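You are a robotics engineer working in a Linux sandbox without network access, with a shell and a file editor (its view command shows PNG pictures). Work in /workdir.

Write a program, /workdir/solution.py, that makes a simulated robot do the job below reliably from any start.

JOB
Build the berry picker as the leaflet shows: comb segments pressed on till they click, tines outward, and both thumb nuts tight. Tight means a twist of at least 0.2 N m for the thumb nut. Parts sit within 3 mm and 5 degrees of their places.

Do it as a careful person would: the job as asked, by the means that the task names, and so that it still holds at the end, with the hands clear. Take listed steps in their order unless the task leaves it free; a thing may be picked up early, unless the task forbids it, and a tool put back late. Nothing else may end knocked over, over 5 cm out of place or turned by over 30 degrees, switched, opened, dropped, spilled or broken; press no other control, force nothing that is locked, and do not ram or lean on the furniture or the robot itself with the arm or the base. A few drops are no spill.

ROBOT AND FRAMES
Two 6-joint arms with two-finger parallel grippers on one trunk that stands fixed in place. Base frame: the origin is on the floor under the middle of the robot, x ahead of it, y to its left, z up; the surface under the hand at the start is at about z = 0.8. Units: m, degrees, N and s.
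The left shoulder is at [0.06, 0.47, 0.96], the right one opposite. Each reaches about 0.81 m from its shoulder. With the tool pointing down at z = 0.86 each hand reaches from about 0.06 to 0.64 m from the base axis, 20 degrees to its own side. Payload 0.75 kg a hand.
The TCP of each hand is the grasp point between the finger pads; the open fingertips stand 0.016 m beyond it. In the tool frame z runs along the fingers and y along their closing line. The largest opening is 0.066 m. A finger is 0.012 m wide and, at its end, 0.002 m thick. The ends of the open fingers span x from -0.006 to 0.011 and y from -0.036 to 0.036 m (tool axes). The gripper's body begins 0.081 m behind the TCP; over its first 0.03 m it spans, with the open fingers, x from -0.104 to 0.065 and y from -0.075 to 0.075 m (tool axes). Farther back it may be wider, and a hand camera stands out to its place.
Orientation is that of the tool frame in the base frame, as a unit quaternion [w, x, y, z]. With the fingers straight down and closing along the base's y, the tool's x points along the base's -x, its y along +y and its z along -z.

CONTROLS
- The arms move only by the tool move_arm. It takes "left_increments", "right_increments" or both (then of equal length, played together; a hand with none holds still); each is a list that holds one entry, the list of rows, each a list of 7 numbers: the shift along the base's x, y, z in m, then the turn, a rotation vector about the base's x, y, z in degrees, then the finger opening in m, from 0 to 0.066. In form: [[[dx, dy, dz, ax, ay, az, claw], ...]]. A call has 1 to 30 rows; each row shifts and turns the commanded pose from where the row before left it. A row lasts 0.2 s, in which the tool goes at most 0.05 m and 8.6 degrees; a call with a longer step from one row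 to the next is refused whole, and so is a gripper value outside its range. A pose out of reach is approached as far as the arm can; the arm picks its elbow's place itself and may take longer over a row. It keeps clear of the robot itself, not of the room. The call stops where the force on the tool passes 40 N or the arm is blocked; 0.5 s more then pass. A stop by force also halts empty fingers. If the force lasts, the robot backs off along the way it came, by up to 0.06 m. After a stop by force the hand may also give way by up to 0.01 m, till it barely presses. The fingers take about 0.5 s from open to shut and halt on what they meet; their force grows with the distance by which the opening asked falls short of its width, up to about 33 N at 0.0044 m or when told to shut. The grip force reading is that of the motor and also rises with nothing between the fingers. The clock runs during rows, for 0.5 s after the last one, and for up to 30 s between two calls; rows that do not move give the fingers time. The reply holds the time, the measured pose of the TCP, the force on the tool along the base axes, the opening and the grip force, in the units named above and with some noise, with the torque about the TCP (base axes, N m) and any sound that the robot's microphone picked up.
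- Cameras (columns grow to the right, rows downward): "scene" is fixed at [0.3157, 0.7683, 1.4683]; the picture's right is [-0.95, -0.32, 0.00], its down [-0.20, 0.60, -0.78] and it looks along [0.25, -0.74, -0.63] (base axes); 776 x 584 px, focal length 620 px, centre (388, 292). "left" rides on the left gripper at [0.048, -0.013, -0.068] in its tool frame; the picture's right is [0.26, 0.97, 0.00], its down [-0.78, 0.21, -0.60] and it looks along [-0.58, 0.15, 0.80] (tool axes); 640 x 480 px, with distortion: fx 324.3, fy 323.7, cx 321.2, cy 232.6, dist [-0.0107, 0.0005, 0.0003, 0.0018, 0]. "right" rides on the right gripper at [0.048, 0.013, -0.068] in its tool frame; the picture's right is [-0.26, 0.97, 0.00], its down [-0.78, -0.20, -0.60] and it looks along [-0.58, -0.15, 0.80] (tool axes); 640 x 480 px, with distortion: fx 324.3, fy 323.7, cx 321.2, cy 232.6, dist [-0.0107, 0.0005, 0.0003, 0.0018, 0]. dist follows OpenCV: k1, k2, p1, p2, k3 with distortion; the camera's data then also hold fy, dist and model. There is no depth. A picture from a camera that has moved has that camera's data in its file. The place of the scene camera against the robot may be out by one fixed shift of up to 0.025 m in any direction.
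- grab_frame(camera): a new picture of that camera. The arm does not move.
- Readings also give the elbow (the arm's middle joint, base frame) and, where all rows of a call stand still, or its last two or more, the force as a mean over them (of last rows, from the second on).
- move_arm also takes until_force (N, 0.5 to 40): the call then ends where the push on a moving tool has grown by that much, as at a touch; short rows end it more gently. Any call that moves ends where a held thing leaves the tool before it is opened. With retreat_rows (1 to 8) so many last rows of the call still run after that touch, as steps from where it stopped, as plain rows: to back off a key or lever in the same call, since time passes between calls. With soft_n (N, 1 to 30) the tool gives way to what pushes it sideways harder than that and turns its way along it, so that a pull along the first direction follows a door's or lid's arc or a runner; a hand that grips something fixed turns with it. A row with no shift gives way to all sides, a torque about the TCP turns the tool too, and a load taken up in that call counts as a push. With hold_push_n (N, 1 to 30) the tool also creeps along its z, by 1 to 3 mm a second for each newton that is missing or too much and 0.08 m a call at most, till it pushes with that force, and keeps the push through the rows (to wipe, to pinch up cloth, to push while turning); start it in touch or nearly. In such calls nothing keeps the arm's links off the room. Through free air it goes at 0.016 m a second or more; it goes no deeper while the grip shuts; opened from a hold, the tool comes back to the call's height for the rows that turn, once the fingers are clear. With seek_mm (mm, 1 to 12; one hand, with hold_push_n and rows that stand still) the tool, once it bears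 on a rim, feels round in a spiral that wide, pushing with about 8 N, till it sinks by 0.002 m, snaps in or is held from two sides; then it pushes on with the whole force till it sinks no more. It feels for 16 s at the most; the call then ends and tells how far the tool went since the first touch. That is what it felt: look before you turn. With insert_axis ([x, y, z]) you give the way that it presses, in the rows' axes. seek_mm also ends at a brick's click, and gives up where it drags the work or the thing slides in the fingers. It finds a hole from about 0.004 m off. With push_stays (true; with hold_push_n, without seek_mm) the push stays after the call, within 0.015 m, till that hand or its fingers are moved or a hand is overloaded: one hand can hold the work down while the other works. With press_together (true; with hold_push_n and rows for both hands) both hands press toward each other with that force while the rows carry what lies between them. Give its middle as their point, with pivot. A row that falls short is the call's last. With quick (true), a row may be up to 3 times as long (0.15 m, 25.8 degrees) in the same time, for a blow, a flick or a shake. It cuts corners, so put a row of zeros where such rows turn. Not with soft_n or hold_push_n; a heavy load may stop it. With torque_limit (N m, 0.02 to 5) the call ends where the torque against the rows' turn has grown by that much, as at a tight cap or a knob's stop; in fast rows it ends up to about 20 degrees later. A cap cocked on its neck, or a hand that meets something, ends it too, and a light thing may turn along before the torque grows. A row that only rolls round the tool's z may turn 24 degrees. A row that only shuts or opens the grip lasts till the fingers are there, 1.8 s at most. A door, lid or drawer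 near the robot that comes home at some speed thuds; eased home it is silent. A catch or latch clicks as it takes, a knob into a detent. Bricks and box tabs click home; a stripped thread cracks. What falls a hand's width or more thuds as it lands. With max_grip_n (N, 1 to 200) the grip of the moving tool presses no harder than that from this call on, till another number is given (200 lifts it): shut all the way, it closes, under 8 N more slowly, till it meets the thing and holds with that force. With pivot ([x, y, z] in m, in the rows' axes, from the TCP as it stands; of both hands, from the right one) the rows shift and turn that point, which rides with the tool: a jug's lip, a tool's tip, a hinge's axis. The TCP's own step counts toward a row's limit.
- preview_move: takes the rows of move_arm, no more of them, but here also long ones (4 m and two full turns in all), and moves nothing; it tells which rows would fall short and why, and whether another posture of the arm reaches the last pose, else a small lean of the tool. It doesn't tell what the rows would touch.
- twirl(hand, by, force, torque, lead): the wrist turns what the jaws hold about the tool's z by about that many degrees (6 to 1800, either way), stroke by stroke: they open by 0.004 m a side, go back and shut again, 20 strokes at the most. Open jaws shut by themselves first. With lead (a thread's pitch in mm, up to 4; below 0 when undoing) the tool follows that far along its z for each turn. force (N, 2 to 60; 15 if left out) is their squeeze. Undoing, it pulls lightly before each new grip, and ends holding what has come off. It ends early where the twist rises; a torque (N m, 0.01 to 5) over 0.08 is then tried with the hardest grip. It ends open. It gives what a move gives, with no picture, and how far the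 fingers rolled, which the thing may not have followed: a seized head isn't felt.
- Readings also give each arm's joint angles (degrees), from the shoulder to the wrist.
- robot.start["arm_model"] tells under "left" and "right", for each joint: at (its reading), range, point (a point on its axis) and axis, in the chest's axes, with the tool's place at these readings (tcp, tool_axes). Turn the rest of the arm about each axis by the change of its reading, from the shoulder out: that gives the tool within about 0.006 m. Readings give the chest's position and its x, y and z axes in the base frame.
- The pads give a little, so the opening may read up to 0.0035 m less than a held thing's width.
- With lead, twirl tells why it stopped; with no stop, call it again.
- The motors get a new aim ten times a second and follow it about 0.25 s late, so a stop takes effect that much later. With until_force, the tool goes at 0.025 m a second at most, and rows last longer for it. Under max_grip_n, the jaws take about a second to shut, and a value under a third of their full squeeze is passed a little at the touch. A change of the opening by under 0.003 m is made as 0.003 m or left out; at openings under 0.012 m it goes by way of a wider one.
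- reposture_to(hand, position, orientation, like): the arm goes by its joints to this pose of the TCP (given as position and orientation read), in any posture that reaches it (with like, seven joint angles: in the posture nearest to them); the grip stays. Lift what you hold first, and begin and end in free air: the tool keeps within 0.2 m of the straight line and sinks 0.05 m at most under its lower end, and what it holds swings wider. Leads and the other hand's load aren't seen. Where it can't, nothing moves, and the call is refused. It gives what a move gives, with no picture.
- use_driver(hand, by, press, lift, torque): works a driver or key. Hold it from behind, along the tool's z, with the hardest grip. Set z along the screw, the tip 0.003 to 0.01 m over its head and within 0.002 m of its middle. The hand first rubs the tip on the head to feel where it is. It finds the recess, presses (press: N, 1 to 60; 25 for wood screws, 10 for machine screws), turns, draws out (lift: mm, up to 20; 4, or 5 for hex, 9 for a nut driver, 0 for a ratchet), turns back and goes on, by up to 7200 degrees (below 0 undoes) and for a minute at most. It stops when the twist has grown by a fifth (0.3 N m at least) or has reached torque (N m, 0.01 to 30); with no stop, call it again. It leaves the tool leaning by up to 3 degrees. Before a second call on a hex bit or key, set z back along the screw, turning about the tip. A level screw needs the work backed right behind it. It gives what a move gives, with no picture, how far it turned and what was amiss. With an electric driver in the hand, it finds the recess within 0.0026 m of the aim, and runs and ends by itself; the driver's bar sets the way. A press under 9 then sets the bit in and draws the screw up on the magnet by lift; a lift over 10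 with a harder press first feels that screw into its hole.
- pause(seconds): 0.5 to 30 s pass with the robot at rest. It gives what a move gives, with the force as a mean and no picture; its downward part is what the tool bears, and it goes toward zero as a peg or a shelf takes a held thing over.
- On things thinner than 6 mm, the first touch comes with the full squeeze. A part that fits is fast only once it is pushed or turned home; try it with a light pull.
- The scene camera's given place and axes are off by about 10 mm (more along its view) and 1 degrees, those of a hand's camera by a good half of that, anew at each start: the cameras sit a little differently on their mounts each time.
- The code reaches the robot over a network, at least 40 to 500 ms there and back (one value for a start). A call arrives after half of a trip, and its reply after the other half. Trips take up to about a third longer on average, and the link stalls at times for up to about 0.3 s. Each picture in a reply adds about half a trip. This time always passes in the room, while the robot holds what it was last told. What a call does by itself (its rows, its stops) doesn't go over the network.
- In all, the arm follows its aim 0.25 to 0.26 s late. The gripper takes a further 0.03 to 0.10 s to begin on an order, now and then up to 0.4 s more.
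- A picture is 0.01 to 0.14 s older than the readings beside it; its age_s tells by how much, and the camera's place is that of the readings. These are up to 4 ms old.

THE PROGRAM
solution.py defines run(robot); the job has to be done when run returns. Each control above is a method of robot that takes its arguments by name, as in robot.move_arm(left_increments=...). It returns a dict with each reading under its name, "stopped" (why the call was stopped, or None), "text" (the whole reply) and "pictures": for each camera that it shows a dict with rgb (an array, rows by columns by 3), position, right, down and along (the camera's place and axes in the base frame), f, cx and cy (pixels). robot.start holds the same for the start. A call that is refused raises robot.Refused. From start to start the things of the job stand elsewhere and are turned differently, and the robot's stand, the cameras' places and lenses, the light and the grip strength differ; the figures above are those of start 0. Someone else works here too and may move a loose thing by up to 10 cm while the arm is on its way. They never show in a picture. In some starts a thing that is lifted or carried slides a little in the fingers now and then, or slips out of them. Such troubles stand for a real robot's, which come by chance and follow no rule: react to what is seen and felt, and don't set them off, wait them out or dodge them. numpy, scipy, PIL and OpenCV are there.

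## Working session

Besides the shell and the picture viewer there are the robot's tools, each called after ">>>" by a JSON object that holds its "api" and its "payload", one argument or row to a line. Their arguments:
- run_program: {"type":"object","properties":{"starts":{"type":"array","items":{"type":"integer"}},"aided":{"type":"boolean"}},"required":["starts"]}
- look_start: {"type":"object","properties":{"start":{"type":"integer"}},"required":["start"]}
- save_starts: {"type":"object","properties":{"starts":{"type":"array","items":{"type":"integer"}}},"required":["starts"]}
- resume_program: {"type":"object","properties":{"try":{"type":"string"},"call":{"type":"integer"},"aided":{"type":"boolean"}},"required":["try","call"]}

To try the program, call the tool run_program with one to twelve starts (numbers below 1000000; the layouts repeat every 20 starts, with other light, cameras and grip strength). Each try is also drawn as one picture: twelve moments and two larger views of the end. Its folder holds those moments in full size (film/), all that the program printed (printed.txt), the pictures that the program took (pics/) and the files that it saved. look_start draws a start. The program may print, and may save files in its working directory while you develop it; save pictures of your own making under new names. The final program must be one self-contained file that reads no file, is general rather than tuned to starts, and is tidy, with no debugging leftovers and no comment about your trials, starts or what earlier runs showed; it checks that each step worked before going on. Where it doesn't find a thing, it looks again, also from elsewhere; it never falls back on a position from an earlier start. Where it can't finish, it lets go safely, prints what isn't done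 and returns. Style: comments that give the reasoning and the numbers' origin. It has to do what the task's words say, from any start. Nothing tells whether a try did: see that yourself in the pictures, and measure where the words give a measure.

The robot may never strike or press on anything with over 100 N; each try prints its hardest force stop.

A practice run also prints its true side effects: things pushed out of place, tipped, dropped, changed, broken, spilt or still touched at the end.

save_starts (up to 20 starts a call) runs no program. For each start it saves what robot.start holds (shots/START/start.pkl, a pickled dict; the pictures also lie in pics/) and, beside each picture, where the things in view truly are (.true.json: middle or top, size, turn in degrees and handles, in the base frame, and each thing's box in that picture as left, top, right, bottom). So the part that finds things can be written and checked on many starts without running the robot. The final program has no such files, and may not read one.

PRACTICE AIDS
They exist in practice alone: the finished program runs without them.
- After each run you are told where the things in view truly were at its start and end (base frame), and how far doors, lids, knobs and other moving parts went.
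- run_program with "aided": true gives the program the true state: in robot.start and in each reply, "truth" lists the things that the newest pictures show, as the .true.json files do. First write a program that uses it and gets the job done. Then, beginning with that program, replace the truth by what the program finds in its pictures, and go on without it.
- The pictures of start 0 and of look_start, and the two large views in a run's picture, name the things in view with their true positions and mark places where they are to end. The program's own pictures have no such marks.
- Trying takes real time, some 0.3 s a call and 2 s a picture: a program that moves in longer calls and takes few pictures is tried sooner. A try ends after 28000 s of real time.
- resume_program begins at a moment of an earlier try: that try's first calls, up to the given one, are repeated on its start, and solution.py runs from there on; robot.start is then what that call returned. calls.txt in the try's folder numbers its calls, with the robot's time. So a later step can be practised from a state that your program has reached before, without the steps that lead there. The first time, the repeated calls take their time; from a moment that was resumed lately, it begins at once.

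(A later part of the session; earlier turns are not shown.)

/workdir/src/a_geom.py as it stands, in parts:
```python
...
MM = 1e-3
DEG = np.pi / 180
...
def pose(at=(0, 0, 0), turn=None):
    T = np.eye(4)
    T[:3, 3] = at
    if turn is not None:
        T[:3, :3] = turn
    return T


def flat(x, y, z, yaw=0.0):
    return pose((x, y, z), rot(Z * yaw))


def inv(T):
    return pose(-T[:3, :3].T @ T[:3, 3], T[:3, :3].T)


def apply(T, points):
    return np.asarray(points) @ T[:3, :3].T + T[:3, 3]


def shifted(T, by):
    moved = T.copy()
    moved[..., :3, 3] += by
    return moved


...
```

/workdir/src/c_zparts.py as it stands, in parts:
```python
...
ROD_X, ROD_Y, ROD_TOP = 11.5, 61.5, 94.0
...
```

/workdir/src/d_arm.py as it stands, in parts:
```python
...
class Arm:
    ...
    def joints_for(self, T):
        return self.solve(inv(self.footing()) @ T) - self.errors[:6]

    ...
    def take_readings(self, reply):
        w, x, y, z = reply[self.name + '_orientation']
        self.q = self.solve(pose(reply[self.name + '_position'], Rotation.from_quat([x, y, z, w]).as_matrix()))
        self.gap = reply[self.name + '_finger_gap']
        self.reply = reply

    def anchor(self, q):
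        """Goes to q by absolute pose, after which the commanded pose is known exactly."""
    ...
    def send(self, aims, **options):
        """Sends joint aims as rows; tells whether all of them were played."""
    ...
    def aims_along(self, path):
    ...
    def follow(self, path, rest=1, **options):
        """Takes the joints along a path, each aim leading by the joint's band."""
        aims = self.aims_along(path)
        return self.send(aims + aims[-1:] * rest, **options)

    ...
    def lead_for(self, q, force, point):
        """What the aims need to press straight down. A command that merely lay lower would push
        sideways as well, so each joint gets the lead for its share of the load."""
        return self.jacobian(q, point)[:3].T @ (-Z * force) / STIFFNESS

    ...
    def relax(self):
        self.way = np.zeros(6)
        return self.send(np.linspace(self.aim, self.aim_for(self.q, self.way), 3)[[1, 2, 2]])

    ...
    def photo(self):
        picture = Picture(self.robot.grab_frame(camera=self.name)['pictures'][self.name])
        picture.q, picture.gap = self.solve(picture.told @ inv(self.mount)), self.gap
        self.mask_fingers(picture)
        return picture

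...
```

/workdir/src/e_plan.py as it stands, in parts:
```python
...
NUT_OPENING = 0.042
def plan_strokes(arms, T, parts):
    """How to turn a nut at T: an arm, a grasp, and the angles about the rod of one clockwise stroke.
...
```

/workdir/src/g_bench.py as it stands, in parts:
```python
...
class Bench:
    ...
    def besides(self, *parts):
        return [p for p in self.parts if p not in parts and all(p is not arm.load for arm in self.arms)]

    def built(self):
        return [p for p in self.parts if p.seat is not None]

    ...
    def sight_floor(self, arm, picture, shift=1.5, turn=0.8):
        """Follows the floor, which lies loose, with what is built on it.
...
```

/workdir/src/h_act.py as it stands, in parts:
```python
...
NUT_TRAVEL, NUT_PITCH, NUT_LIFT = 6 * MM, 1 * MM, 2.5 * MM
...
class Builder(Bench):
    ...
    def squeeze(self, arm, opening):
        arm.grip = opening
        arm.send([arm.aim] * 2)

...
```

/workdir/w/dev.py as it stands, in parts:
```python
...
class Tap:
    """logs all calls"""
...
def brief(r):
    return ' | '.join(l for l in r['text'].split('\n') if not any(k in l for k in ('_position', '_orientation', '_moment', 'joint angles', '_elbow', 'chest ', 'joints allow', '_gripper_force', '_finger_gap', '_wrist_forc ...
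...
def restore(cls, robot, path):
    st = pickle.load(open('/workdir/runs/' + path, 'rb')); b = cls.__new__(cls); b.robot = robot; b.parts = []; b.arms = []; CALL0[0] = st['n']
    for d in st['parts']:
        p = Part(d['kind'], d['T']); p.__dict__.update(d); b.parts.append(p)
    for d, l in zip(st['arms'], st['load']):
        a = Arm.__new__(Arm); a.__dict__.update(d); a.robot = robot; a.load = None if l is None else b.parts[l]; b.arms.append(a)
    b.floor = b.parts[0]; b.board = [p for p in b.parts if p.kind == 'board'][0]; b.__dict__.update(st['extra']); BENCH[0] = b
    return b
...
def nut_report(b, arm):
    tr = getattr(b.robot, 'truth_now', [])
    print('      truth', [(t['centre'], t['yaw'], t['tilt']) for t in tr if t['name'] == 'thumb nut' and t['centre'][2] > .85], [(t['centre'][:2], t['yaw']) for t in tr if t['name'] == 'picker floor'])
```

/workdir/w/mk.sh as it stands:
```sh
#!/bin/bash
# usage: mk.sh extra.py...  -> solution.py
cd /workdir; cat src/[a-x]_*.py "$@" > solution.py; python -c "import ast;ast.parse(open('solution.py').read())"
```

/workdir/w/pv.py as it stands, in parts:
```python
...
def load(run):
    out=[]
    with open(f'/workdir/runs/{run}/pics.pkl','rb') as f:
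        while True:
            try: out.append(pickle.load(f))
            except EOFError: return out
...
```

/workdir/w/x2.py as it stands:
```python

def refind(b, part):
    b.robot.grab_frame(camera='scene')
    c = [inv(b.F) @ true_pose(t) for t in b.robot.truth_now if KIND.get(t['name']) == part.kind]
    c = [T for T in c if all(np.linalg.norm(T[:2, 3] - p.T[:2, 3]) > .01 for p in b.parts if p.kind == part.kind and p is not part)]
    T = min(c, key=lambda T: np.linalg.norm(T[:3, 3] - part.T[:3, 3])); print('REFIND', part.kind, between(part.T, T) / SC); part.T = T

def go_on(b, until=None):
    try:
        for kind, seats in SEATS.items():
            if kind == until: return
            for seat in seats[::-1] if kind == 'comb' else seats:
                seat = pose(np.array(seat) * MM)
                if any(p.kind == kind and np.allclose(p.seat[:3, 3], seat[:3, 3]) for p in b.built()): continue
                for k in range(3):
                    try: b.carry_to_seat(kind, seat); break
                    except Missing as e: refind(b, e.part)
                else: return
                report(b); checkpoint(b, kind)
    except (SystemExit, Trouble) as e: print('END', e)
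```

```bash
cd /workdir && cut -c1-250 runs/021_start6/log.txt | grep -v "pic "
```

```text
restored /workdir/runs/019_start6/ck_440.pkl
CHECKPOINT 444 released cpu 0 t 826.5 755.5
strokes left 0 [-150. -330.]
   fit floor 0.42 n288 [-0.4  0.5 -0.2 -0.2  0.2  0.3]
   fit floor 0.42 n288 [-0.3  0.5 -0.3 -0.2  0.2  0.3]
   at nut [ 1.86  0.83 -1.11  0.5  -0.08  0.33]
   STROKE 180 total 0.50 [-4.7, 4.8, 13.7] [0.01, 0.07, 0.22] [0.41 0.1  5.89] time_s: 841.9
      truth [([0.434, 0.118, 0.908], -13.0, 0)] [([0.423, 0.057], -89.0)]
   fit floor 0.43 n290 [-1.2 -0.2 -0.3 -0.2  0.1 -0. ]
   fit floor 0.43 n290 [-1.2 -0.2 -0.3 -0.2  0.1 -0. ]
   at nut [ 0.22 -0.79 -0.51  0.15  0.06  0.21]
   STROKE 180 total 1.00 [-1.3, 2.7, 12.1] [0.0, -0.01, 0.17] [0.14 0.71 5.44] time_s: 863.1
      truth [([0.434, 0.118, 0.908], 167.0, 0)] [([0.423, 0.057], -89.0)]
   fit floor 0.40 n290 [-1.1  0.4 -0.2 -0.2  0.1  0.1]
   fit floor 0.40 n290 [-1.   0.4 -0.2 -0.2  0.1  0.1]
   at nut [ 0.64 -0.16  0.85 -0.1   0.1   0.31]
   STROKE 180 total 1.50 [-3.8, 4.4, 11.1] [-0.1, 0.02, 0.16] [-0.03  0.44  6.57] time_s: 884.9
      truth [([0.433, 0.119, 0.907], -13.0, 0)] [([0.423, 0.057], -89.0)]
   fit floor 0.41 n290 [-0.8 -0.  -0.3 -0.1  0.1  0.1]
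   fit floor 0.41 n290 [-0.8 -0.  -0.3 -0.1  0.1  0.1]
   at nut [ 0.87 -0.96 -1.37  0.02  0.19  0.21]
   STROKE 180 total 2.00 [-0.8, 1.4, 14.3] [0.0, 0.05, 0.2] [-0.07  0.88  5.34] time_s: 906.6
      truth [([0.434, 0.119, 0.907], 167.0, 0)] [([0.423, 0.057], -89.0)]
   fit floor 0.43 n288 [-1.1  0.5 -0.5 -0.2  0.2 -0.1]
   fit floor 0.43 n288 [-1.2  0.5 -0.5 -0.2  0.2 -0.1]
   at nut [ 0.94 -0.38  0.56  0.36  0.17 -0.03]
   STROKE 180 total 2.50 [-2.4, 2.2, 12.0] [-0.03, -0.01, 0.2] [-0.52  0.17  5.58] time_s: 926.9
      truth [([0.433, 0.12, 0.906], -13.0, 0)] [([0.422, 0.058], -89.0)]
   fit floor 0.41 n290 [-1.6  0.4 -0.3 -0.2  0.1  0.3]
   fit floor 0.41 n290 [-1.6  0.4 -0.3 -0.2  0.1  0.3]
   at nut [ 1.48 -0.49  0.07 -0.17  0.21  0.35]
   STROKE 180 total 3.00 [-1.9, 1.9, 14.2] [-0.03, 0.09, 0.19] [-0.03  0.87  4.92] time_s: 947.2
      truth [([0.432, 0.12, 0.906], 167.0, 0)] [([0.422, 0.058], -89.0)]
   fit floor 0.41 n288 [-1.2  0.1 -0.5 -0.2  0.2  0. ]
   fit floor 0.42 n288 [-1.2  0.2 -0.5 -0.2  0.2  0. ]
   at nut [ 1.08  0.49 -0.1  -0.05  0.35  0.01]
   STROKE 180 total 3.50 [3.6, -3.3, 14.6] [0.06, 0.07, 0.18] [-0.61  0.34  4.52] time_s: 966.9
      truth [([0.432, 0.12, 0.905], -13.0, 0)] [([0.422, 0.058], -89.0)]
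   fit floor 0.43 n288 [-1.  -0.2 -0.2 -0.2  0.1 -0.1]
   fit floor 0.43 n288 [-1.  -0.2 -0.2 -0.2  0.1 -0.1]
   at nut [ 0.37 -0.21 -0.05  0.07  0.22 -0.1 ]
   STROKE 179 total 3.99 [-0.9, 2.9, 13.0] [-0.06, 0.05, 0.2] [-0.51  0.31  4.75] time_s: 988.1
      truth [([0.432, 0.12, 0.905], 167.0, 0)] [([0.422, 0.058], -89.0)]
   fit floor 0.42 n291 [-1.  -0.  -0.3 -0.2  0.1 -0.1]
   fit floor 0.42 n290 [-1.  -0.  -0.3 -0.2  0.1 -0.1]
   at nut [ 0.63 -0.04 -0.49  0.17  0.13 -0.03]
   STROKE 180 total 4.49 [3.9, -3.7, 14.9] [0.07, 0.08, 0.18] [-0.98  0.48  4.65] time_s: 1008.3
      truth [([0.432, 0.12, 0.904], -13.0, 0)] [([0.422, 0.058], -89.0)]
   fit floor 0.43 n289 [-0.9  0.  -0.1 -0.1  0.1 -0. ]
   fit floor 0.43 n289 [-0.9  0.  -0.1 -0.1  0.1 -0. ]
   at nut [ 0.86  0.2  -2.45  0.17  0.31  0.13]
   STROKE 179 total 4.99 [-0.4, 1.2, 13.9] [-0.03, 0.05, 0.17] [-0.55  0.66  5.05] time_s: 1029.2
      truth [([0.432, 0.12, 0.904], 167.0, 0)] [([0.422, 0.058], -89.0)]
   fit floor 0.43 n289 [-0.6 -0.  -0.2 -0.2  0.  -0.1]
   fit floor 0.43 n289 [-0.6 -0.  -0.2 -0.2  0.  -0.1]
   at nut [ 0.28  0.47  0.63  0.01 -0.05 -0.08]
   STROKE 180 total 5.49 [0.4, -0.8, 16.4] [0.09, 0.15, 0.16] [-0.72  0.72  3.27] time_s: 1049.5
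      truth [([0.432, 0.12, 0.903], -13.0, 0)] [([0.422, 0.058], -89.0)]
   fit floor 0.43 n288 [-0.4 -0.1 -0.1 -0.1  0.1  0.1]
   fit floor 0.43 n288 [-0.4 -0.1 -0.1 -0.1  0.1  0.1]
   at nut [-0.77  0.75  1.27 -0.12 -0.15  0.15]
   STROKE 179 total 5.99 [6.2, -5.4, 15.0] [0.21, 0.24, 0.23] [-0.47 -0.04  6.98] time_s: 1073.3
      truth [([0.431, 0.12, 0.903], 169.0, 0)] [([0.422, 0.058], -88.0)]
   fit floor 0.44 n274 [-1.   0.3 -0.5 -0.2  0.1  0.1]
   fit floor 0.44 n274 [-1.   0.3 -0.5 -0.2  0.1  0.1]
   at nut [ 0.22 -0.54  0.53  0.32 -0.3  -0.01]
   STROKE 143 total 6.39 [1.7, -1.9, 2.7] [0.13, 0.09, -0.18] [-0.03 10.08  6.19] time_s: 1095.8 | stopped in row 21 (left hand): the held thing left the tool; the commanded pose is now the measured one
      truth [([0.418, 0.129, 0.903], 107.0, 0)] [([0.414, 0.067], -83.0)]
   fit floor 0.08 n294 [ 1.6 -2.4 -0.1  0.  -0.  -0.3]
   fit floor 0.34 n247 [-8.6  8.7 -0.1 -0.   0.1  5.4]
   at nut [16.45 -6.39  0.29  0.01  0.43  5.24]
Traceback (most recent call last):
  File "solution.py", line 1545, in run
    try: f(robot)
         ~^^^^^^^
  File "solution.py", line 1593, in run
    b.tighten(nut); checkpoint(b, 'tight'); robot.grab_frame(camera='scene'); report(b)
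    ~~~~~~~~~^^^^^
  File "solution.py", line 1432, in tighten
    raise Trouble('the fingers missed the nut')
<run_path>.Trouble: the fingers missed the nut
```

```bash
cd /workdir && tail -22 runs/021_start6/calls.txt | cut -c1-200; ls runs/021_start6 runs/021_start6/film
```

```text
532 1050.8 s move_arm
533 1052.2 s move_arm
534 1058.4 s move_arm
535 1059.5 s reposture_to
536 1059.8 s grab_frame
537 1062.3 s move_arm
538 1063.5 s move_arm
539 1073.3 s move_arm
540 1074.7 s move_arm
541 1076.1 s move_arm
542 1082.3 s move_arm
543 1083.3 s reposture_to
544 1083.5 s grab_frame
545 1085.6 s move_arm
546 1086.8 s move_arm
547 1095.8 s move_arm
548 1097.1 s move_arm
549 1098.5 s move_arm
550 1103.6 s move_arm
551 1104.7 s reposture_to
552 1105.0 s grab_frame
553 1107.5 s move_arm
runs/021_start6:
calls.txt
ck_444.pkl
film
film.png
log.txt
pics
pics.pkl
printed.txt
solution.py

runs/021_start6/film:
00_816s.png
01_863s.png
02_863s.png
03_909s.png
04_909s.png
05_957s.png
06_957s.png
07_1008s.png
08_1008s.png
09_1062s.png
10_1062s.png
11_1108s.png
```

```bash
cd /workdir && cat > w/r7.py <<'E'

@quiet
def run(robot):
    robot = Tap(robot); b = restore(Builder, robot, '021_start6/ck_444.pkl'); arm = b.arms[0]; arm.take_readings(robot.start); CALL0[0] = 544
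    nut = [p for p in b.built() if p.kind == 'nut'][0]; seat = pose((ROD_X * MM, ROD_Y * MM, .080)); nut.seat = seat
    b.floor.T = inv(b.F) @ flat(.4222, .058, .815, 1.5 * DEG)
    arm.grip = NUT_OPENING; arm.aim = arm.q
    floor = b.sight_floor(arm, arm.photo())
    _, grasp, angles = plan_strokes(b.arms, b.floor.T @ shifted(seat, Z * NUT_LIFT), b.besides(nut))
    angles = np.linspace(-150, -330, 37) * DEG
    qs = arm.joints_for(np.array([floor @ seat @ flat(0, 0, NUT_LIFT, a) @ grasp.T for a in angles]))
    arm.anchor(arm.aims_along(qs[:1])[0])
    arm.grip = 0; arm.follow(qs[:1])
    point = apply(inv(grasp.T), grasp.point)
    leads = [arm.lead_for(q, 6, point) for q in qs]
    arm.send([arm.aim + leads[0]] * 2)
    def show(tag):
        r = arm.reply; print(tag, 'roll %.1f' % (arm.q[5] / DEG), (apply(arm.tool, point) / MM).round(1), r['left_wrist_force'], r['left_moment'], r['left_finger_gap'], r['left_gripper_force'], brief(r), end=''); nut_report(b, arm)
    show('start')
    aims = [aim + lead for aim, lead in zip(arm.aims_along(qs[1:]), leads[1:])]
    for i, a in enumerate(aims[:22]):
        ok = arm.send([a] * 3); show(str(5 * i + 5))
        if not ok: break
    arm.photo()
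E
w/mk.sh w/dev.py w/x2.py w/r7.py
```

```text
(no output)
```

>>> {"api": "resume_program", "payload": {
  "try": "021_start6",
  "call": 544,
  "aided": true
}}

```text
start 6: the program ran to its end; ended at 1120 s after 27 calls; force stops 0; side effects: picker cover is still touched; picker nut1 is still touched; picture: runs/022_start6/film.png
truly, at the start (base frame, m): clamp bar middle [0.435, -0.215, 0.829], turned -90.0 degrees; picker side middle [0.505, 0.335, 0.852], turned -90.0 degrees; picker side middle [0.505, 0.275, 0.852], turned -90.0 degrees; picker back middle [0.555, -0.195, 0.852], turned -90.0 degrees; berry gate middle [0.505, -0.195, 0.847], turned -90.0 degrees; handle plate middle [0.317, -0.272, 0.84], turned -179.0 degrees; comb segment middle [0.345, 0.407, 0.824], turned -90.0 degrees; comb segment middle [0.345, 0.359, 0.824], turned -90.0 degrees; comb segment middle [0.345, 0.311, 0.824], turned -90.0 degrees; comb segment middle [0.342, 0.264, 0.824], turned -104.0 degrees; comb segment middle [0.359, 0.178, 0.824], turned -139.0 degrees; comb segment middle [0.268, 0.065, 0.824], turned 29.0 degrees; thumb nut middle [0.322, -0.076, 0.823], turned 169.0 degrees; thumb nut middle [0.462, -0.097, 0.823], turned 142.0 degrees; picker floor middle [0.425, 0.055, 0.862], turned -90.0 degrees; picker work board middle [0.445, 0.055, 0.807], turned -90.0 degrees
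truly, at the end (base frame, m): clamp bar middle [0.365, 0.059, 0.839], turned -88.0 degrees; picker side middle [0.417, 0.121, 0.856], turned -87.0 degrees; picker side middle [0.421, -0.001, 0.856], turned -88.0 degrees; berry gate middle [0.389, 0.057, 0.86], turned -88.0 degrees; handle plate middle [0.43, 0.06, 0.912], turned -88.0 degrees; comb segment middle [0.328, 0.012, 0.834], turned -88.0 degrees; comb segment middle [0.325, 0.102, 0.834], turned -88.0 degrees; comb segment middle [0.326, 0.084, 0.834], turned -88.0 degrees; comb segment middle [0.326, 0.066, 0.834], turned -88.0 degrees; comb segment middle [0.327, 0.03, 0.834], turned -88.0 degrees; comb segment middle [0.327, 0.048, 0.834], turned -88.0 degrees; thumb nut middle [0.429, 0.122, 0.903], turned 142.0 degrees; thumb nut middle [0.462, -0.097, 0.823], turned 142.0 degrees; picker floor middle [0.419, 0.061, 0.862], turned -88.0 degrees; picker work board middle [0.445, 0.055, 0.807], turned -90.0 degrees; side wall block middle [0.515, 0.306, 0.824], turned 1.0 degrees
105 roll 62.0 [13.  69.1 85.7] [-4.5, 5.0, 0.7] [-0.24, -0.22, 0.3] 0.0239 29.6 time_s: 1118.2      truth [([0.43, 0.122, 0.903], 148.0, 0)] [([0.42, 0.06], -88.0)]
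110 roll 56.5 [12.2 68.8 85.8] [-3.7, 6.1, 2.7] [-0.16, -0.33, 0.31] 0.0239 29.2 time_s: 1119.6      truth [([0.429, 0.122, 0.903], 143.0, 0)] [([0.419, 0.06], -88.0)]
  [pic 1 call 571]
```

```bash
cd /workdir && cut -c1-250 runs/022_start6/log.txt | grep -v "pic "
```

```text
   fit floor 0.45 n274 [-1.   0.  -0.5 -0.2  0.1 -0.1]
   fit floor 0.45 n274 [-1.1  0.  -0.5 -0.2  0.1 -0.1]
start roll 166.6 [ 6.5 65.1 91.8] [3.3, -1.5, 9.8] [-0.07, 0.08, -0.06] 0.0244 29.3 time_s: 1089.0      truth [([0.431, 0.12, 0.903], 169.0, 0)] [([0.421, 0.058], -88.0)]
5 roll 162.0 [ 6.7 65.1 92. ] [-7.9, 6.5, 10.3] [-0.11, -0.06, 0.4] 0.0244 28.5 time_s: 1090.3      truth [([0.431, 0.12, 0.903], 165.0, 0)] [([0.421, 0.058], -88.0)]
10 roll 157.2 [ 6.8 65.  91.9] [-0.6, 0.0, 12.4] [0.06, 0.17, 0.43] 0.0244 28.6 time_s: 1091.7      truth [([0.431, 0.12, 0.903], 161.0, 0)] [([0.421, 0.058], -89.0)]
15 roll 151.8 [ 7.  64.8 91.1] [1.7, -4.4, 12.2] [0.18, 0.04, 0.31] 0.0248 28.9 time_s: 1093.1      truth [([0.431, 0.12, 0.903], 160.0, 0)] [([0.421, 0.058], -89.0)]
20 roll 146.7 [ 7.1 65.  90.1] [5.4, -6.4, 12.3] [0.13, 0.01, 0.26] 0.025 29.3 time_s: 1094.5      truth [([0.431, 0.12, 0.903], 160.0, 0)] [([0.421, 0.058], -89.0)]
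25 roll 141.8 [ 7.  65.3 89.6] [0.5, -0.8, 8.1] [0.06, -0.07, 0.22] 0.025 28.6 time_s: 1095.8      truth [([0.431, 0.12, 0.903], 160.0, 0)] [([0.421, 0.058], -89.0)]
30 roll 136.6 [ 7.1 65.5 89. ] [-7.2, 4.7, 6.6] [-0.13, -0.16, 0.21] 0.0247 28.4 time_s: 1097.2      truth [([0.431, 0.12, 0.903], 160.0, 0)] [([0.421, 0.058], -89.0)]
35 roll 131.6 [ 6.9 66.3 88.5] [-6.5, 4.8, 5.8] [-0.11, -0.16, 0.22] 0.0244 28.8 time_s: 1098.6      truth [([0.431, 0.12, 0.903], 160.0, 0)] [([0.421, 0.058], -89.0)]
40 roll 127.0 [ 7.  66.6 88.3] [-7.5, 5.7, 5.4] [-0.22, -0.25, 0.32] 0.0244 29.0 time_s: 1100.0      truth [([0.431, 0.12, 0.903], 160.0, 0)] [([0.421, 0.058], -89.0)]
45 roll 122.1 [ 7.4 66.3 87.9] [3.2, -4.7, 8.7] [0.12, 0.03, 0.34] 0.0247 28.9 time_s: 1101.5      truth [([0.431, 0.12, 0.903], 159.0, 0)] [([0.421, 0.059], -89.0)]
50 roll 116.6 [ 7.6 66.8 87.6] [-3.0, 0.7, 6.7] [0.07, 0.01, 0.34] 0.025 28.5 time_s: 1102.9      truth [([0.431, 0.12, 0.903], 159.0, 0)] [([0.421, 0.059], -89.0)]
55 roll 111.4 [ 7.7 67.3 87.1] [-1.3, 1.8, 5.6] [0.05, -0.02, 0.29] 0.025 29.0 time_s: 1104.3      truth [([0.431, 0.12, 0.903], 158.0, 0)] [([0.421, 0.059], -89.0)]
60 roll 106.7 [ 8.  67.3 86.8] [3.8, -3.7, 7.3] [0.04, 0.07, 0.2] 0.0248 29.5 time_s: 1105.7      truth [([0.431, 0.12, 0.903], 158.0, 0)] [([0.421, 0.059], -89.0)]
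65 roll 101.3 [ 8.2 67.6 86.4] [-7.4, 5.7, 5.2] [-0.21, -0.15, 0.15] 0.0244 29.2 time_s: 1107.1      truth [([0.431, 0.12, 0.903], 158.0, 0)] [([0.421, 0.059], -89.0)]
70 roll 97.0 [ 8.5 67.7 86.1] [-0.5, 1.2, 6.6] [0.01, 0.1, 0.34] 0.0243 29.2 time_s: 1108.5      truth [([0.431, 0.12, 0.903], 158.0, 0)] [([0.421, 0.059], -89.0)]
75 roll 92.0 [ 9.3 68.2 86.1] [-1.7, 2.2, 5.5] [0.04, 0.05, 0.43] 0.0244 28.3 time_s: 1109.9      truth [([0.431, 0.12, 0.903], 158.0, 0)] [([0.421, 0.059], -89.0)]
80 roll 86.8 [10.3 68.6 85.9] [-0.8, 1.4, 4.5] [-0.01, 0.09, 0.39] 0.0247 29.3 time_s: 1111.3      truth [([0.431, 0.12, 0.903], 157.0, 0)] [([0.421, 0.059], -89.0)]
85 roll 81.4 [11.5 68.9 86. ] [-4.8, 6.1, 2.6] [-0.31, -0.11, 0.21] 0.0246 28.6 time_s: 1112.6      truth [([0.431, 0.121, 0.903], 157.0, 0)] [([0.421, 0.059], -89.0)]
90 roll 76.7 [11.8 69.3 85.8] [-3.9, 4.3, 3.3] [-0.34, -0.19, 0.28] 0.0241 29.1 time_s: 1114.0      truth [([0.43, 0.121, 0.903], 157.0, 0)] [([0.42, 0.059], -89.0)]
95 roll 71.6 [12.7 69.2 85.8] [-6.1, 5.9, 2.8] [-0.23, -0.32, 0.23] 0.0239 29.1 time_s: 1115.5      truth [([0.43, 0.121, 0.903], 155.0, 0)] [([0.42, 0.059], -88.0)]
100 roll 66.7 [13.  69.  85.8] [0.6, 0.6, 3.6] [-0.05, 0.0, 0.35] 0.0239 29.0 time_s: 1116.8      truth [([0.43, 0.121, 0.903], 152.0, 0)] [([0.42, 0.06], -88.0)]
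105 roll 62.0 [13.  69.1 85.7] [-4.5, 5.0, 0.7] [-0.24, -0.22, 0.3] 0.0239 29.6 time_s: 1118.2      truth [([0.43, 0.122, 0.903], 148.0, 0)] [([0.42, 0.06], -88.0)]
110 roll 56.5 [12.2 68.8 85.8] [-3.7, 6.1, 2.7] [-0.16, -0.33, 0.31] 0.0239 29.2 time_s: 1119.6      truth [([0.429, 0.122, 0.903], 143.0, 0)] [([0.419, 0.06], -88.0)]
```

```bash
cd /workdir && cat > w/r7.py <<'E'

@quiet
def run(robot):
    robot = Tap(robot); b = restore(Builder, robot, '021_start6/ck_444.pkl'); arm = b.arms[0]; arm.take_readings(robot.start); CALL0[0] = 544
    nut = [p for p in b.built() if p.kind == 'nut'][0]; seat = pose((ROD_X * MM, ROD_Y * MM, .080)); nut.seat = seat
    b.floor.T = inv(b.F) @ flat(.4222, .058, .815, 1.5 * DEG)
    arm.grip = NUT_OPENING; arm.aim = arm.q
    floor = b.sight_floor(arm, arm.photo())
    _, grasp, angles = plan_strokes(b.arms, b.floor.T @ shifted(seat, Z * NUT_LIFT), b.besides(nut))
    angles = np.linspace(-180, -330, 31) * DEG
    qs = arm.joints_for(np.array([floor @ seat @ flat(0, 0, NUT_LIFT, a) @ shifted(grasp.T, grasp.T[:3, 0] * 3.3 * MM) for a in angles]))
    arm.anchor(arm.aims_along(qs[:1])[0])
    point = apply(inv(grasp.T), grasp.point)
    def show(tag):
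        r = arm.reply; print(tag, 'roll %.1f' % (arm.q[5] / DEG), (apply(arm.tool, point) / MM).round(1), r['left_wrist_force'], r['left_moment'], r['left_finger_gap'], r['left_gripper_force'], brief(r), end=''); nut_report(b, arm)
    show('start')
    for tq in (0.15, 0.2, 0.25, 0.3, 0.4):
        arm.take_readings(robot.twirl(hand='left', by=60, force=30, torque=tq, lead=1)); show(str(tq))
    arm.photo()
E
w/mk.sh w/dev.py w/x2.py w/r7.py
```

```text
(no output)
```

>>> {"api": "resume_program", "payload": {
  "try": "021_start6",
  "call": 544,
  "aided": true
}}

```text
start 6: the program ran to its end; ended at 1298 s after 8 calls; force stops 0; side effects: picker nut1 is still touched; picture: runs/023_start6/film.png
truly, at the start (base frame, m): clamp bar middle [0.435, -0.215, 0.829], turned -90.0 degrees; picker side middle [0.505, 0.335, 0.852], turned -90.0 degrees; picker side middle [0.505, 0.275, 0.852], turned -90.0 degrees; picker back middle [0.555, -0.195, 0.852], turned -90.0 degrees; berry gate middle [0.505, -0.195, 0.847], turned -90.0 degrees; handle plate middle [0.317, -0.272, 0.84], turned -179.0 degrees; comb segment middle [0.345, 0.407, 0.824], turned -90.0 degrees; comb segment middle [0.345, 0.359, 0.824], turned -90.0 degrees; comb segment middle [0.345, 0.311, 0.824], turned -90.0 degrees; comb segment middle [0.342, 0.264, 0.824], turned -104.0 degrees; comb segment middle [0.359, 0.178, 0.824], turned -139.0 degrees; comb segment middle [0.268, 0.065, 0.824], turned 29.0 degrees; thumb nut middle [0.322, -0.076, 0.823], turned 169.0 degrees; thumb nut middle [0.462, -0.097, 0.823], turned 142.0 degrees; picker floor middle [0.425, 0.055, 0.862], turned -90.0 degrees; picker work board middle [0.445, 0.055, 0.807], turned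 -90.0 degrees
truly, at the end (base frame, m): clamp bar middle [0.367, 0.054, 0.839], turned -89.0 degrees; picker side middle [0.42, 0.116, 0.856], turned -88.0 degrees; picker side middle [0.421, -0.006, 0.856], turned -89.0 degrees; berry gate middle [0.39, 0.053, 0.86], turned -89.0 degrees; handle plate middle [0.431, 0.054, 0.912], turned -89.0 degrees; comb segment middle [0.328, 0.009, 0.834], turned -89.0 degrees; comb segment middle [0.327, 0.099, 0.834], turned -89.0 degrees; comb segment middle [0.327, 0.081, 0.834], turned -89.0 degrees; comb segment middle [0.328, 0.063, 0.834], turned -89.0 degrees; comb segment middle [0.328, 0.027, 0.834], turned -89.0 degrees; comb segment middle [0.328, 0.045, 0.834], turned -89.0 degrees; thumb nut middle [0.431, 0.116, 0.903], turned 139.0 degrees; thumb nut middle [0.462, -0.097, 0.823], turned 142.0 degrees; picker floor middle [0.42, 0.055, 0.862], turned -89.0 degrees; picker work board middle [0.445, 0.055, 0.807], turned -90.0 degrees; side wall block middle [0.515, 0.306, 0.824], turned 1.0 degrees
0.3 roll -148.1 [ 7.4 61.  89.5] [-4.7, 5.0, -1.7] [-0.07, -0.13, 0.13] 0.039 0.0 time_s: 1242.9 | fingers rolled: 60.0 | strokes: 1      truth [([0.431, 0.117, 0.903], 139.0, 0)] [([0.42, 0.055], -89.0)]
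0.4 roll -175.0 [ 9.1 58.9 86.8] [-3.2, 4.2, 0.5] [-0.08, -0.06, 0.13] 0.025 28.9 time_s: 1297.8 | fingers rolled: 3.0 | strokes: 3 | stopped: the arm has no room for the strokes      truth [([0.431, 0.116, 0.903], 139.0, 0)] [([0.42, 0.055], -89.0)]
  [pic 1 call 552]
```

```bash
cd /workdir && cut -c1-650 runs/023_start6/log.txt | grep -v "pic "
```

```text
   fit floor 0.45 n275 [-0.9  0.1 -0.2 -0.1  0.1 -0.1]
   fit floor 0.45 n274 [-0.9  0.1 -0.3 -0.1  0.1 -0.1]
start roll 136.8 [ 4.9 62.  91.2] [-11.8, 9.8, -2.0] [0.0, -0.12, 0.11] 0.0425 0.2 time_s: 1087.1      truth [([0.431, 0.12, 0.903], 169.0, 0)] [([0.422, 0.058], -88.0)]
0.15 roll 93.9 [ 4.5 62.3 91.5] [0.6, -0.5, 0.7] [0.0, -0.08, -0.12] 0.066 0.0 time_s: 1140.1 | fingers rolled: 0.0 | strokes: 2 | stopped: the twist at the wrist rose to the torque asked for      truth [([0.431, 0.12, 0.903], 158.0, 0)] [([0.421, 0.058], -88.0)]
0.2 roll -11.3 [ 3.4 62.7 86. ] [-7.2, 6.1, 4.4] [-0.13, 0.03, 0.01] 0.025 28.7 time_s: 1215.9 | fingers rolled: 2.0 | strokes: 3 | stopped: the arm has no room for the strokes      truth [([0.428, 0.118, 0.903], 157.0, 0)] [([0.419, 0.056], -88.0)]
0.25 roll -87.5 [ 5.9 61.4 89.3] [6.3, -7.2, 2.0] [0.08, 0.01, 0.08] 0.039 0.0 time_s: 1236.3 | fingers rolled: 26.0 | strokes: 2 | stopped: the twist at the wrist rose to the torque asked for      truth [([0.431, 0.117, 0.903], 140.0, 0)] [([0.42, 0.055], -89.0)]
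0.3 roll -148.1 [ 7.4 61.  89.5] [-4.7, 5.0, -1.7] [-0.07, -0.13, 0.13] 0.039 0.0 time_s: 1242.9 | fingers rolled: 60.0 | strokes: 1      truth [([0.431, 0.117, 0.903], 139.0, 0)] [([0.42, 0.055], -89.0)]
0.4 roll -175.0 [ 9.1 58.9 86.8] [-3.2, 4.2, 0.5] [-0.08, -0.06, 0.13] 0.025 28.9 time_s: 1297.8 | fingers rolled: 3.0 | strokes: 3 | stopped: the arm has no room for the strokes      truth [([0.431, 0.116, 0.903], 139.0, 0)] [([0.42, 0.055], -89.0)]
```

```bash
cd /workdir && cat > w/r7.py <<'E'

@quiet
def run(robot):
    robot = Tap(robot); b = restore(Builder, robot, '021_start6/ck_444.pkl'); arm = b.arms[0]; arm.take_readings(robot.start); CALL0[0] = 544
    nut = [p for p in b.built() if p.kind == 'nut'][0]; seat = pose((ROD_X * MM, ROD_Y * MM, .080)); nut.seat = seat
    b.floor.T = inv(b.F) @ flat(.4222, .058, .815, 1.5 * DEG)
    arm.grip = NUT_OPENING; arm.aim = arm.q
    floor = b.sight_floor(arm, arm.photo())
    _, grasp, angles = plan_strokes(b.arms, b.floor.T @ shifted(seat, Z * NUT_LIFT), b.besides(nut))
    angles = np.linspace(-150, -330, 37) * DEG
    qs = arm.joints_for(np.array([floor @ seat @ flat(0, 0, 1 * MM, a) @ grasp.T for a in angles]))
    arm.anchor(arm.aims_along(qs[:1])[0])
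    arm.grip = 0; arm.follow(qs[:1])
    point = apply(inv(grasp.T), grasp.point)
    def show(tag):
        r = arm.reply; print(tag, 'roll %.1f' % (arm.q[5] / DEG), (apply(arm.tool, point) / MM).round(1), r['left_wrist_force'], r['left_moment'], r['left_finger_gap'], r['left_gripper_force'], brief(r), end=''); nut_report(b, arm)
    show('start')
    for tq in (.1, .15, .2, .22, .25, .28):
        i = np.argmin(np.abs(qs[:, 5] - arm.q[5]))
        ok = arm.follow(qs[i + 1:i + 7], torque_limit=tq); show('limit %.2f' % tq)
    arm.photo()
E
w/mk.sh w/dev.py w/x2.py w/r7.py; grep -h "gripper_force" -r runs/0*/printed.txt | head -0; python - <<'E'
import pickle,glob
for f in sorted(glob.glob('/workdir/runs/*/ck_*.pkl')):
    try:
        import io
        class U(pickle.Unpickler):
            def find_class(s,m,n):
                try: return super().find_class(m,n)
                except Exception: return type(n,(),{})
        st=U(open(f,'rb')).load()
        print(f[14:],[a['reply'][a['name']+'_gripper_force'] for a in st['arms']],end='; ')
    except Exception as e: pass
E
```

```text
008_start2/ck_102.pkl [0.0, 0.0]; 008_start2/ck_31.pkl [0.1, 0.1]; 008_start2/ck_67.pkl [0.2, 0.1]; 010_start2/ck_31.pkl [0.0, 0.0]; 010_start2/ck_52.pkl [0.1, 0.0]; 010_start7/ck_31.pkl [0.0, 0.0]; 011_start2/ck_31.pkl [0.0, 0.1]; 011_start7/ck_107.pkl [0.0, 0.0]; 011_start7/ck_135.pkl [0.1, 0.0]; 011_start7/ck_31.pkl [0.0, 0.2]; 011_start7/ck_84.pkl [0.2, 0.0]; 014_start2/ck_146.pkl [0.1, 0.1]; 014_start2/ck_31.pkl [0.0, 0.0]; 014_start2/ck_63.pkl [0.0, 0.0]; 014_start2/ck_92.pkl [0.1, 0.0]; 014_start6/ck_114.pkl [0.0, 0.0]; 014_start6/ck_144.pkl [0.0, 0.0]; 014_start6/ck_169.pkl [0.0, 0.0]; 014_start6/ck_31.pkl [0.0, 0.0]; 014_start6/ck_64.pkl [0.0, 0.0]; 014_start6/ck_88.pkl [0.0, 0.0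]; 017_start6/ck_193.pkl [0.1, 0.0]; 017_start6/ck_226.pkl [0.1, 0.1]; 017_start6/ck_260.pkl [0.0, 0.1]; 017_start6/ck_288.pkl [0.1, 0.1]; 018_start6/ck_347.pkl [0.1, 0.1]; 018_start6/ck_375.pkl [0.0, 0.1]; 019_start6/ck_402.pkl [0.0, 0.1]; 019_start6/ck_440.pkl [29.4, 0.0]; 021_start6/ck_444.pkl [0.1, 0.0]; 
```

>>> {"api": "resume_program", "payload": {
  "try": "021_start6",
  "call": 544,
  "aided": true
}}

```text
start 6: the program ran to its end; ended at 1102 s after 10 calls; force stops 0; side effects: picker nut1 is still touched; picture: runs/024_start6/film.png
truly, at the start (base frame, m): clamp bar middle [0.435, -0.215, 0.829], turned -90.0 degrees; picker side middle [0.505, 0.335, 0.852], turned -90.0 degrees; picker side middle [0.505, 0.275, 0.852], turned -90.0 degrees; picker back middle [0.555, -0.195, 0.852], turned -90.0 degrees; berry gate middle [0.505, -0.195, 0.847], turned -90.0 degrees; handle plate middle [0.317, -0.272, 0.84], turned -179.0 degrees; comb segment middle [0.345, 0.407, 0.824], turned -90.0 degrees; comb segment middle [0.345, 0.359, 0.824], turned -90.0 degrees; comb segment middle [0.345, 0.311, 0.824], turned -90.0 degrees; comb segment middle [0.342, 0.264, 0.824], turned -104.0 degrees; comb segment middle [0.359, 0.178, 0.824], turned -139.0 degrees; comb segment middle [0.268, 0.065, 0.824], turned 29.0 degrees; thumb nut middle [0.322, -0.076, 0.823], turned 169.0 degrees; thumb nut middle [0.462, -0.097, 0.823], turned 142.0 degrees; picker floor middle [0.425, 0.055, 0.862], turned -90.0 degrees; picker work board middle [0.445, 0.055, 0.807], turned -90.0 degrees
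truly, at the end (base frame, m): clamp bar middle [0.445, 0.206, 0.84], turned 126.0 degrees; picker side middle [0.436, 0.125, 0.86], turned 126.0 degrees; picker side middle [0.365, 0.225, 0.858], turned 125.0 degrees; handle plate middle [0.392, 0.171, 0.916], turned 125.0 degrees; comb segment middle [0.45, 0.265, 0.833], turned 125.0 degrees; comb segment middle [0.502, 0.191, 0.835], turned 125.0 degrees; comb segment middle [0.492, 0.206, 0.834], turned 125.0 degrees; comb segment middle [0.481, 0.221, 0.834], turned 125.0 degrees; comb segment middle [0.46, 0.25, 0.834], turned 125.0 degrees; comb segment middle [0.471, 0.235, 0.834], turned 125.0 degrees; thumb nut middle [0.428, 0.12, 0.907], turned 15.0 degrees; thumb nut middle [0.462, -0.097, 0.823], turned 142.0 degrees; picker floor middle [0.401, 0.175, 0.865], turned 125.0 degrees; picker work board middle [0.445, 0.055, 0.807], turned -90.0 degrees; side wall block middle [0.548, 0.3, 0.824], turned 28.0 degrees; back wall block middle [0.529, -0.195, 0.824], turned -90.0 degrees
limit 0.25 roll 41.9 [ 3.8 63.4 94.6] [-14.8, 11.6, -6.9] [-0.28, -0.14, 0.37] 0.0244 29.1 time_s: 1099.2      truth [([0.428, 0.119, 0.906], 44.0, 1)] [([0.378, 0.155], 154.0)]
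limit 0.28 roll 12.5 [ 3.5 64.1 95.3] [-10.9, 8.3, -6.1] [-0.23, 0.11, 0.37] 0.0244 29.2 time_s: 1101.4      truth [([0.428, 0.12, 0.907], 15.0, 2)] [([0.401, 0.175], 125.0)]
  [pic 1 call 554]
```

```bash
cd /workdir && cut -c1-650 runs/024_start6/log.txt | grep -v "pic "
```

```text
   fit floor 0.45 n275 [-0.9  0.1 -0.2 -0.1  0.1 -0.1]
   fit floor 0.45 n274 [-0.9  0.1 -0.3 -0.1  0.1 -0.1]
start roll 166.5 [ 6.8 65.  90.9] [10.0, -7.6, 5.6] [0.15, 0.13, -0.01] 0.0244 29.0 time_s: 1087.9      truth [([0.431, 0.12, 0.903], 169.0, 0)] [([0.421, 0.059], -88.0)]
limit 0.10 roll 162.4 [ 6.7 65.1 91. ] [0.7, -0.6, 1.0] [0.08, -0.13, -0.33] 0.0244 28.8 time_s: 1089.2 | stopped in row 3 (left hand): the torque grew by the amount asked; the commanded pose is now the measured one      truth [([0.431, 0.12, 0.903], 163.0, 0)] [([0.421, 0.058], -88.0)]
limit 0.15 roll 132.0 [ 6.4 65.6 95. ] [-13.5, 9.8, -7.0] [-0.01, -0.41, 0.26] 0.0244 29.0 time_s: 1092.6      truth [([0.431, 0.121, 0.907], 134.0, 2)] [([0.394, 0.072], -117.0)]
limit 0.20 roll 101.6 [ 5.9 64.2 95.5] [-12.7, 9.8, -7.3] [-0.07, -0.5, 0.23] 0.0244 28.5 time_s: 1094.8      truth [([0.431, 0.119, 0.907], 104.0, 2)] [([0.374, 0.096], -147.0)]
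limit 0.22 roll 71.6 [ 5.6 64.3 95.6] [-12.8, 11.8, -7.0] [-0.21, -0.29, 0.34] 0.0244 28.7 time_s: 1097.0      truth [([0.43, 0.119, 0.907], 74.0, 2)] [([0.369, 0.127], -177.0)]
limit 0.25 roll 41.9 [ 3.8 63.4 94.6] [-14.8, 11.6, -6.9] [-0.28, -0.14, 0.37] 0.0244 29.1 time_s: 1099.2      truth [([0.428, 0.119, 0.906], 44.0, 1)] [([0.378, 0.155], 154.0)]
limit 0.28 roll 12.5 [ 3.5 64.1 95.3] [-10.9, 8.3, -6.1] [-0.23, 0.11, 0.37] 0.0244 29.2 time_s: 1101.4      truth [([0.428, 0.12, 0.907], 15.0, 2)] [([0.401, 0.175], 125.0)]
```

```bash
cd /workdir
cat > w/r7.py <<'E'

@quiet
def run(robot):
    robot = Tap(robot); b = restore(Builder, robot, '021_start6/ck_444.pkl'); arm = b.arms[0]; arm.take_readings(robot.start); CALL0[0] = 544
    nut = [p for p in b.built() if p.kind == 'nut'][0]; seat = pose((ROD_X * MM, ROD_Y * MM, .080)); nut.seat = seat
    b.floor.T = inv(b.F) @ flat(.4222, .058, .815, 1.5 * DEG)
    arm.grip = NUT_OPENING; arm.aim = arm.q
    def show(tag):
        r = arm.reply; print(tag, 'roll %.1f' % (arm.q[5] / DEG), (apply(arm.tool, point) / MM).round(1), r['left_wrist_force'], r['left_moment'], r['left_finger_gap'], r['left_gripper_force'], brief(r), end=''); nut_report(b, arm)
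    _, grasp, angles = plan_strokes(b.arms, b.floor.T @ shifted(seat, Z * NUT_LIFT), b.besides(nut))
    point = apply(inv(grasp.T), grasp.point)
    for rep, push in enumerate((2, 2)):
        floor = b.sight_floor(arm, arm.photo())
        angles = np.linspace(-150, -330, 37) * DEG
        qs = arm.joints_for(np.array([floor @ seat @ flat(0, 0, 0 * MM, a) @ grasp.T for a in angles]))
        arm.anchor(arm.aims_along(qs[:1])[0])
        arm.grip = 0; arm.follow(qs[:1])
        leads = [arm.lead_for(q, push, point) for q in qs]
        arm.send([arm.aim + leads[0]] * 2)
        show('start')
        aims = [aim + lead for aim, lead in zip(arm.aims_along(qs[1:]), leads[1:])]
        for i, a in enumerate(aims[:12]):
            ok = arm.send([a] * 1); show(str(5 * i + 5))
            if not ok: break
        arm.relax(); b.squeeze(arm, NUT_OPENING); arm.anchor(arm.aims_along(qs[:1])[0])
    for i, a in enumerate(arm.aims_along(qs[1:5])):
        arm.send([a]); show('free')
E
w/mk.sh w/dev.py w/x2.py w/r7.py
```

```text
(no output)
```

>>> {"api": "resume_program", "payload": {
  "try": "021_start6",
  "call": 544,
  "aided": true
}}

```text
start 6: the program ran to its end; ended at 1131 s after 42 calls; force stops 0; side effects: none; picture: runs/025_start6/film.png
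truly, at the start (base frame, m): clamp bar middle [0.435, -0.215, 0.829], turned -90.0 degrees; picker side middle [0.505, 0.335, 0.852], turned -90.0 degrees; picker side middle [0.505, 0.275, 0.852], turned -90.0 degrees; picker back middle [0.555, -0.195, 0.852], turned -90.0 degrees; berry gate middle [0.505, -0.195, 0.847], turned -90.0 degrees; handle plate middle [0.317, -0.272, 0.84], turned -179.0 degrees; comb segment middle [0.345, 0.407, 0.824], turned -90.0 degrees; comb segment middle [0.345, 0.359, 0.824], turned -90.0 degrees; comb segment middle [0.345, 0.311, 0.824], turned -90.0 degrees; comb segment middle [0.342, 0.264, 0.824], turned -104.0 degrees; comb segment middle [0.359, 0.178, 0.824], turned -139.0 degrees; comb segment middle [0.268, 0.065, 0.824], turned 29.0 degrees; thumb nut middle [0.322, -0.076, 0.823], turned 169.0 degrees; thumb nut middle [0.462, -0.097, 0.823], turned 142.0 degrees; picker floor middle [0.425, 0.055, 0.862], turned -90.0 degrees; picker work board middle [0.445, 0.055, 0.807], turned -90.0 degrees
truly, at the end (base frame, m): clamp bar middle [0.368, 0.058, 0.839], turned -89.0 degrees; picker side middle [0.421, 0.12, 0.856], turned -88.0 degrees; picker side middle [0.422, -0.003, 0.856], turned -89.0 degrees; berry gate middle [0.392, 0.056, 0.86], turned -89.0 degrees; handle plate middle [0.433, 0.058, 0.912], turned -89.0 degrees; comb segment middle [0.33, 0.012, 0.834], turned -89.0 degrees; comb segment middle [0.329, 0.102, 0.834], turned -89.0 degrees; comb segment middle [0.329, 0.084, 0.834], turned -89.0 degrees; comb segment middle [0.329, 0.066, 0.834], turned -89.0 degrees; comb segment middle [0.329, 0.03, 0.834], turned -89.0 degrees; comb segment middle [0.329, 0.048, 0.834], turned -89.0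 degrees; thumb nut middle [0.432, 0.12, 0.903], turned 153.0 degrees; thumb nut middle [0.462, -0.097, 0.823], turned 142.0 degrees; picker floor middle [0.422, 0.059, 0.862], turned -89.0 degrees; picker work board middle [0.445, 0.055, 0.807], turned -90.0 degrees; side wall block middle [0.515, 0.306, 0.824], turned 1.0 degrees
 156.1 [ 5.5 66.  88.6] [-10.8, 10.3, -1.0] [-0.01, -0.13, 0.11] 0.0415 0.0 time_s: 1128.9      truth [([0.432, 0.12, 0.903], 153.0, 0)] [([0.422, 0.059], -89.0)]
free roll 151.3 [ 6.3 65.6 88.6] [-1.9, 0.2, 0.5] [0.01, 0.17, 0.15] 0.0415 0.1 time_s: 1130.1      truth [([0.432, 0.12, 0.903], 153.0, 0)] [([0.422, 0.059], -89.0)]
free roll 146.1 [ 6.4 66.  88.6] [-7.6, 5.8, -1.1] [-0.01, -0.15, 0.11] 0.0415 0.1 time_s: 1131.2      truth [([0.432, 0.12, 0.903], 153.0, 0)] [([0.422, 0.059], -89.0)]
```

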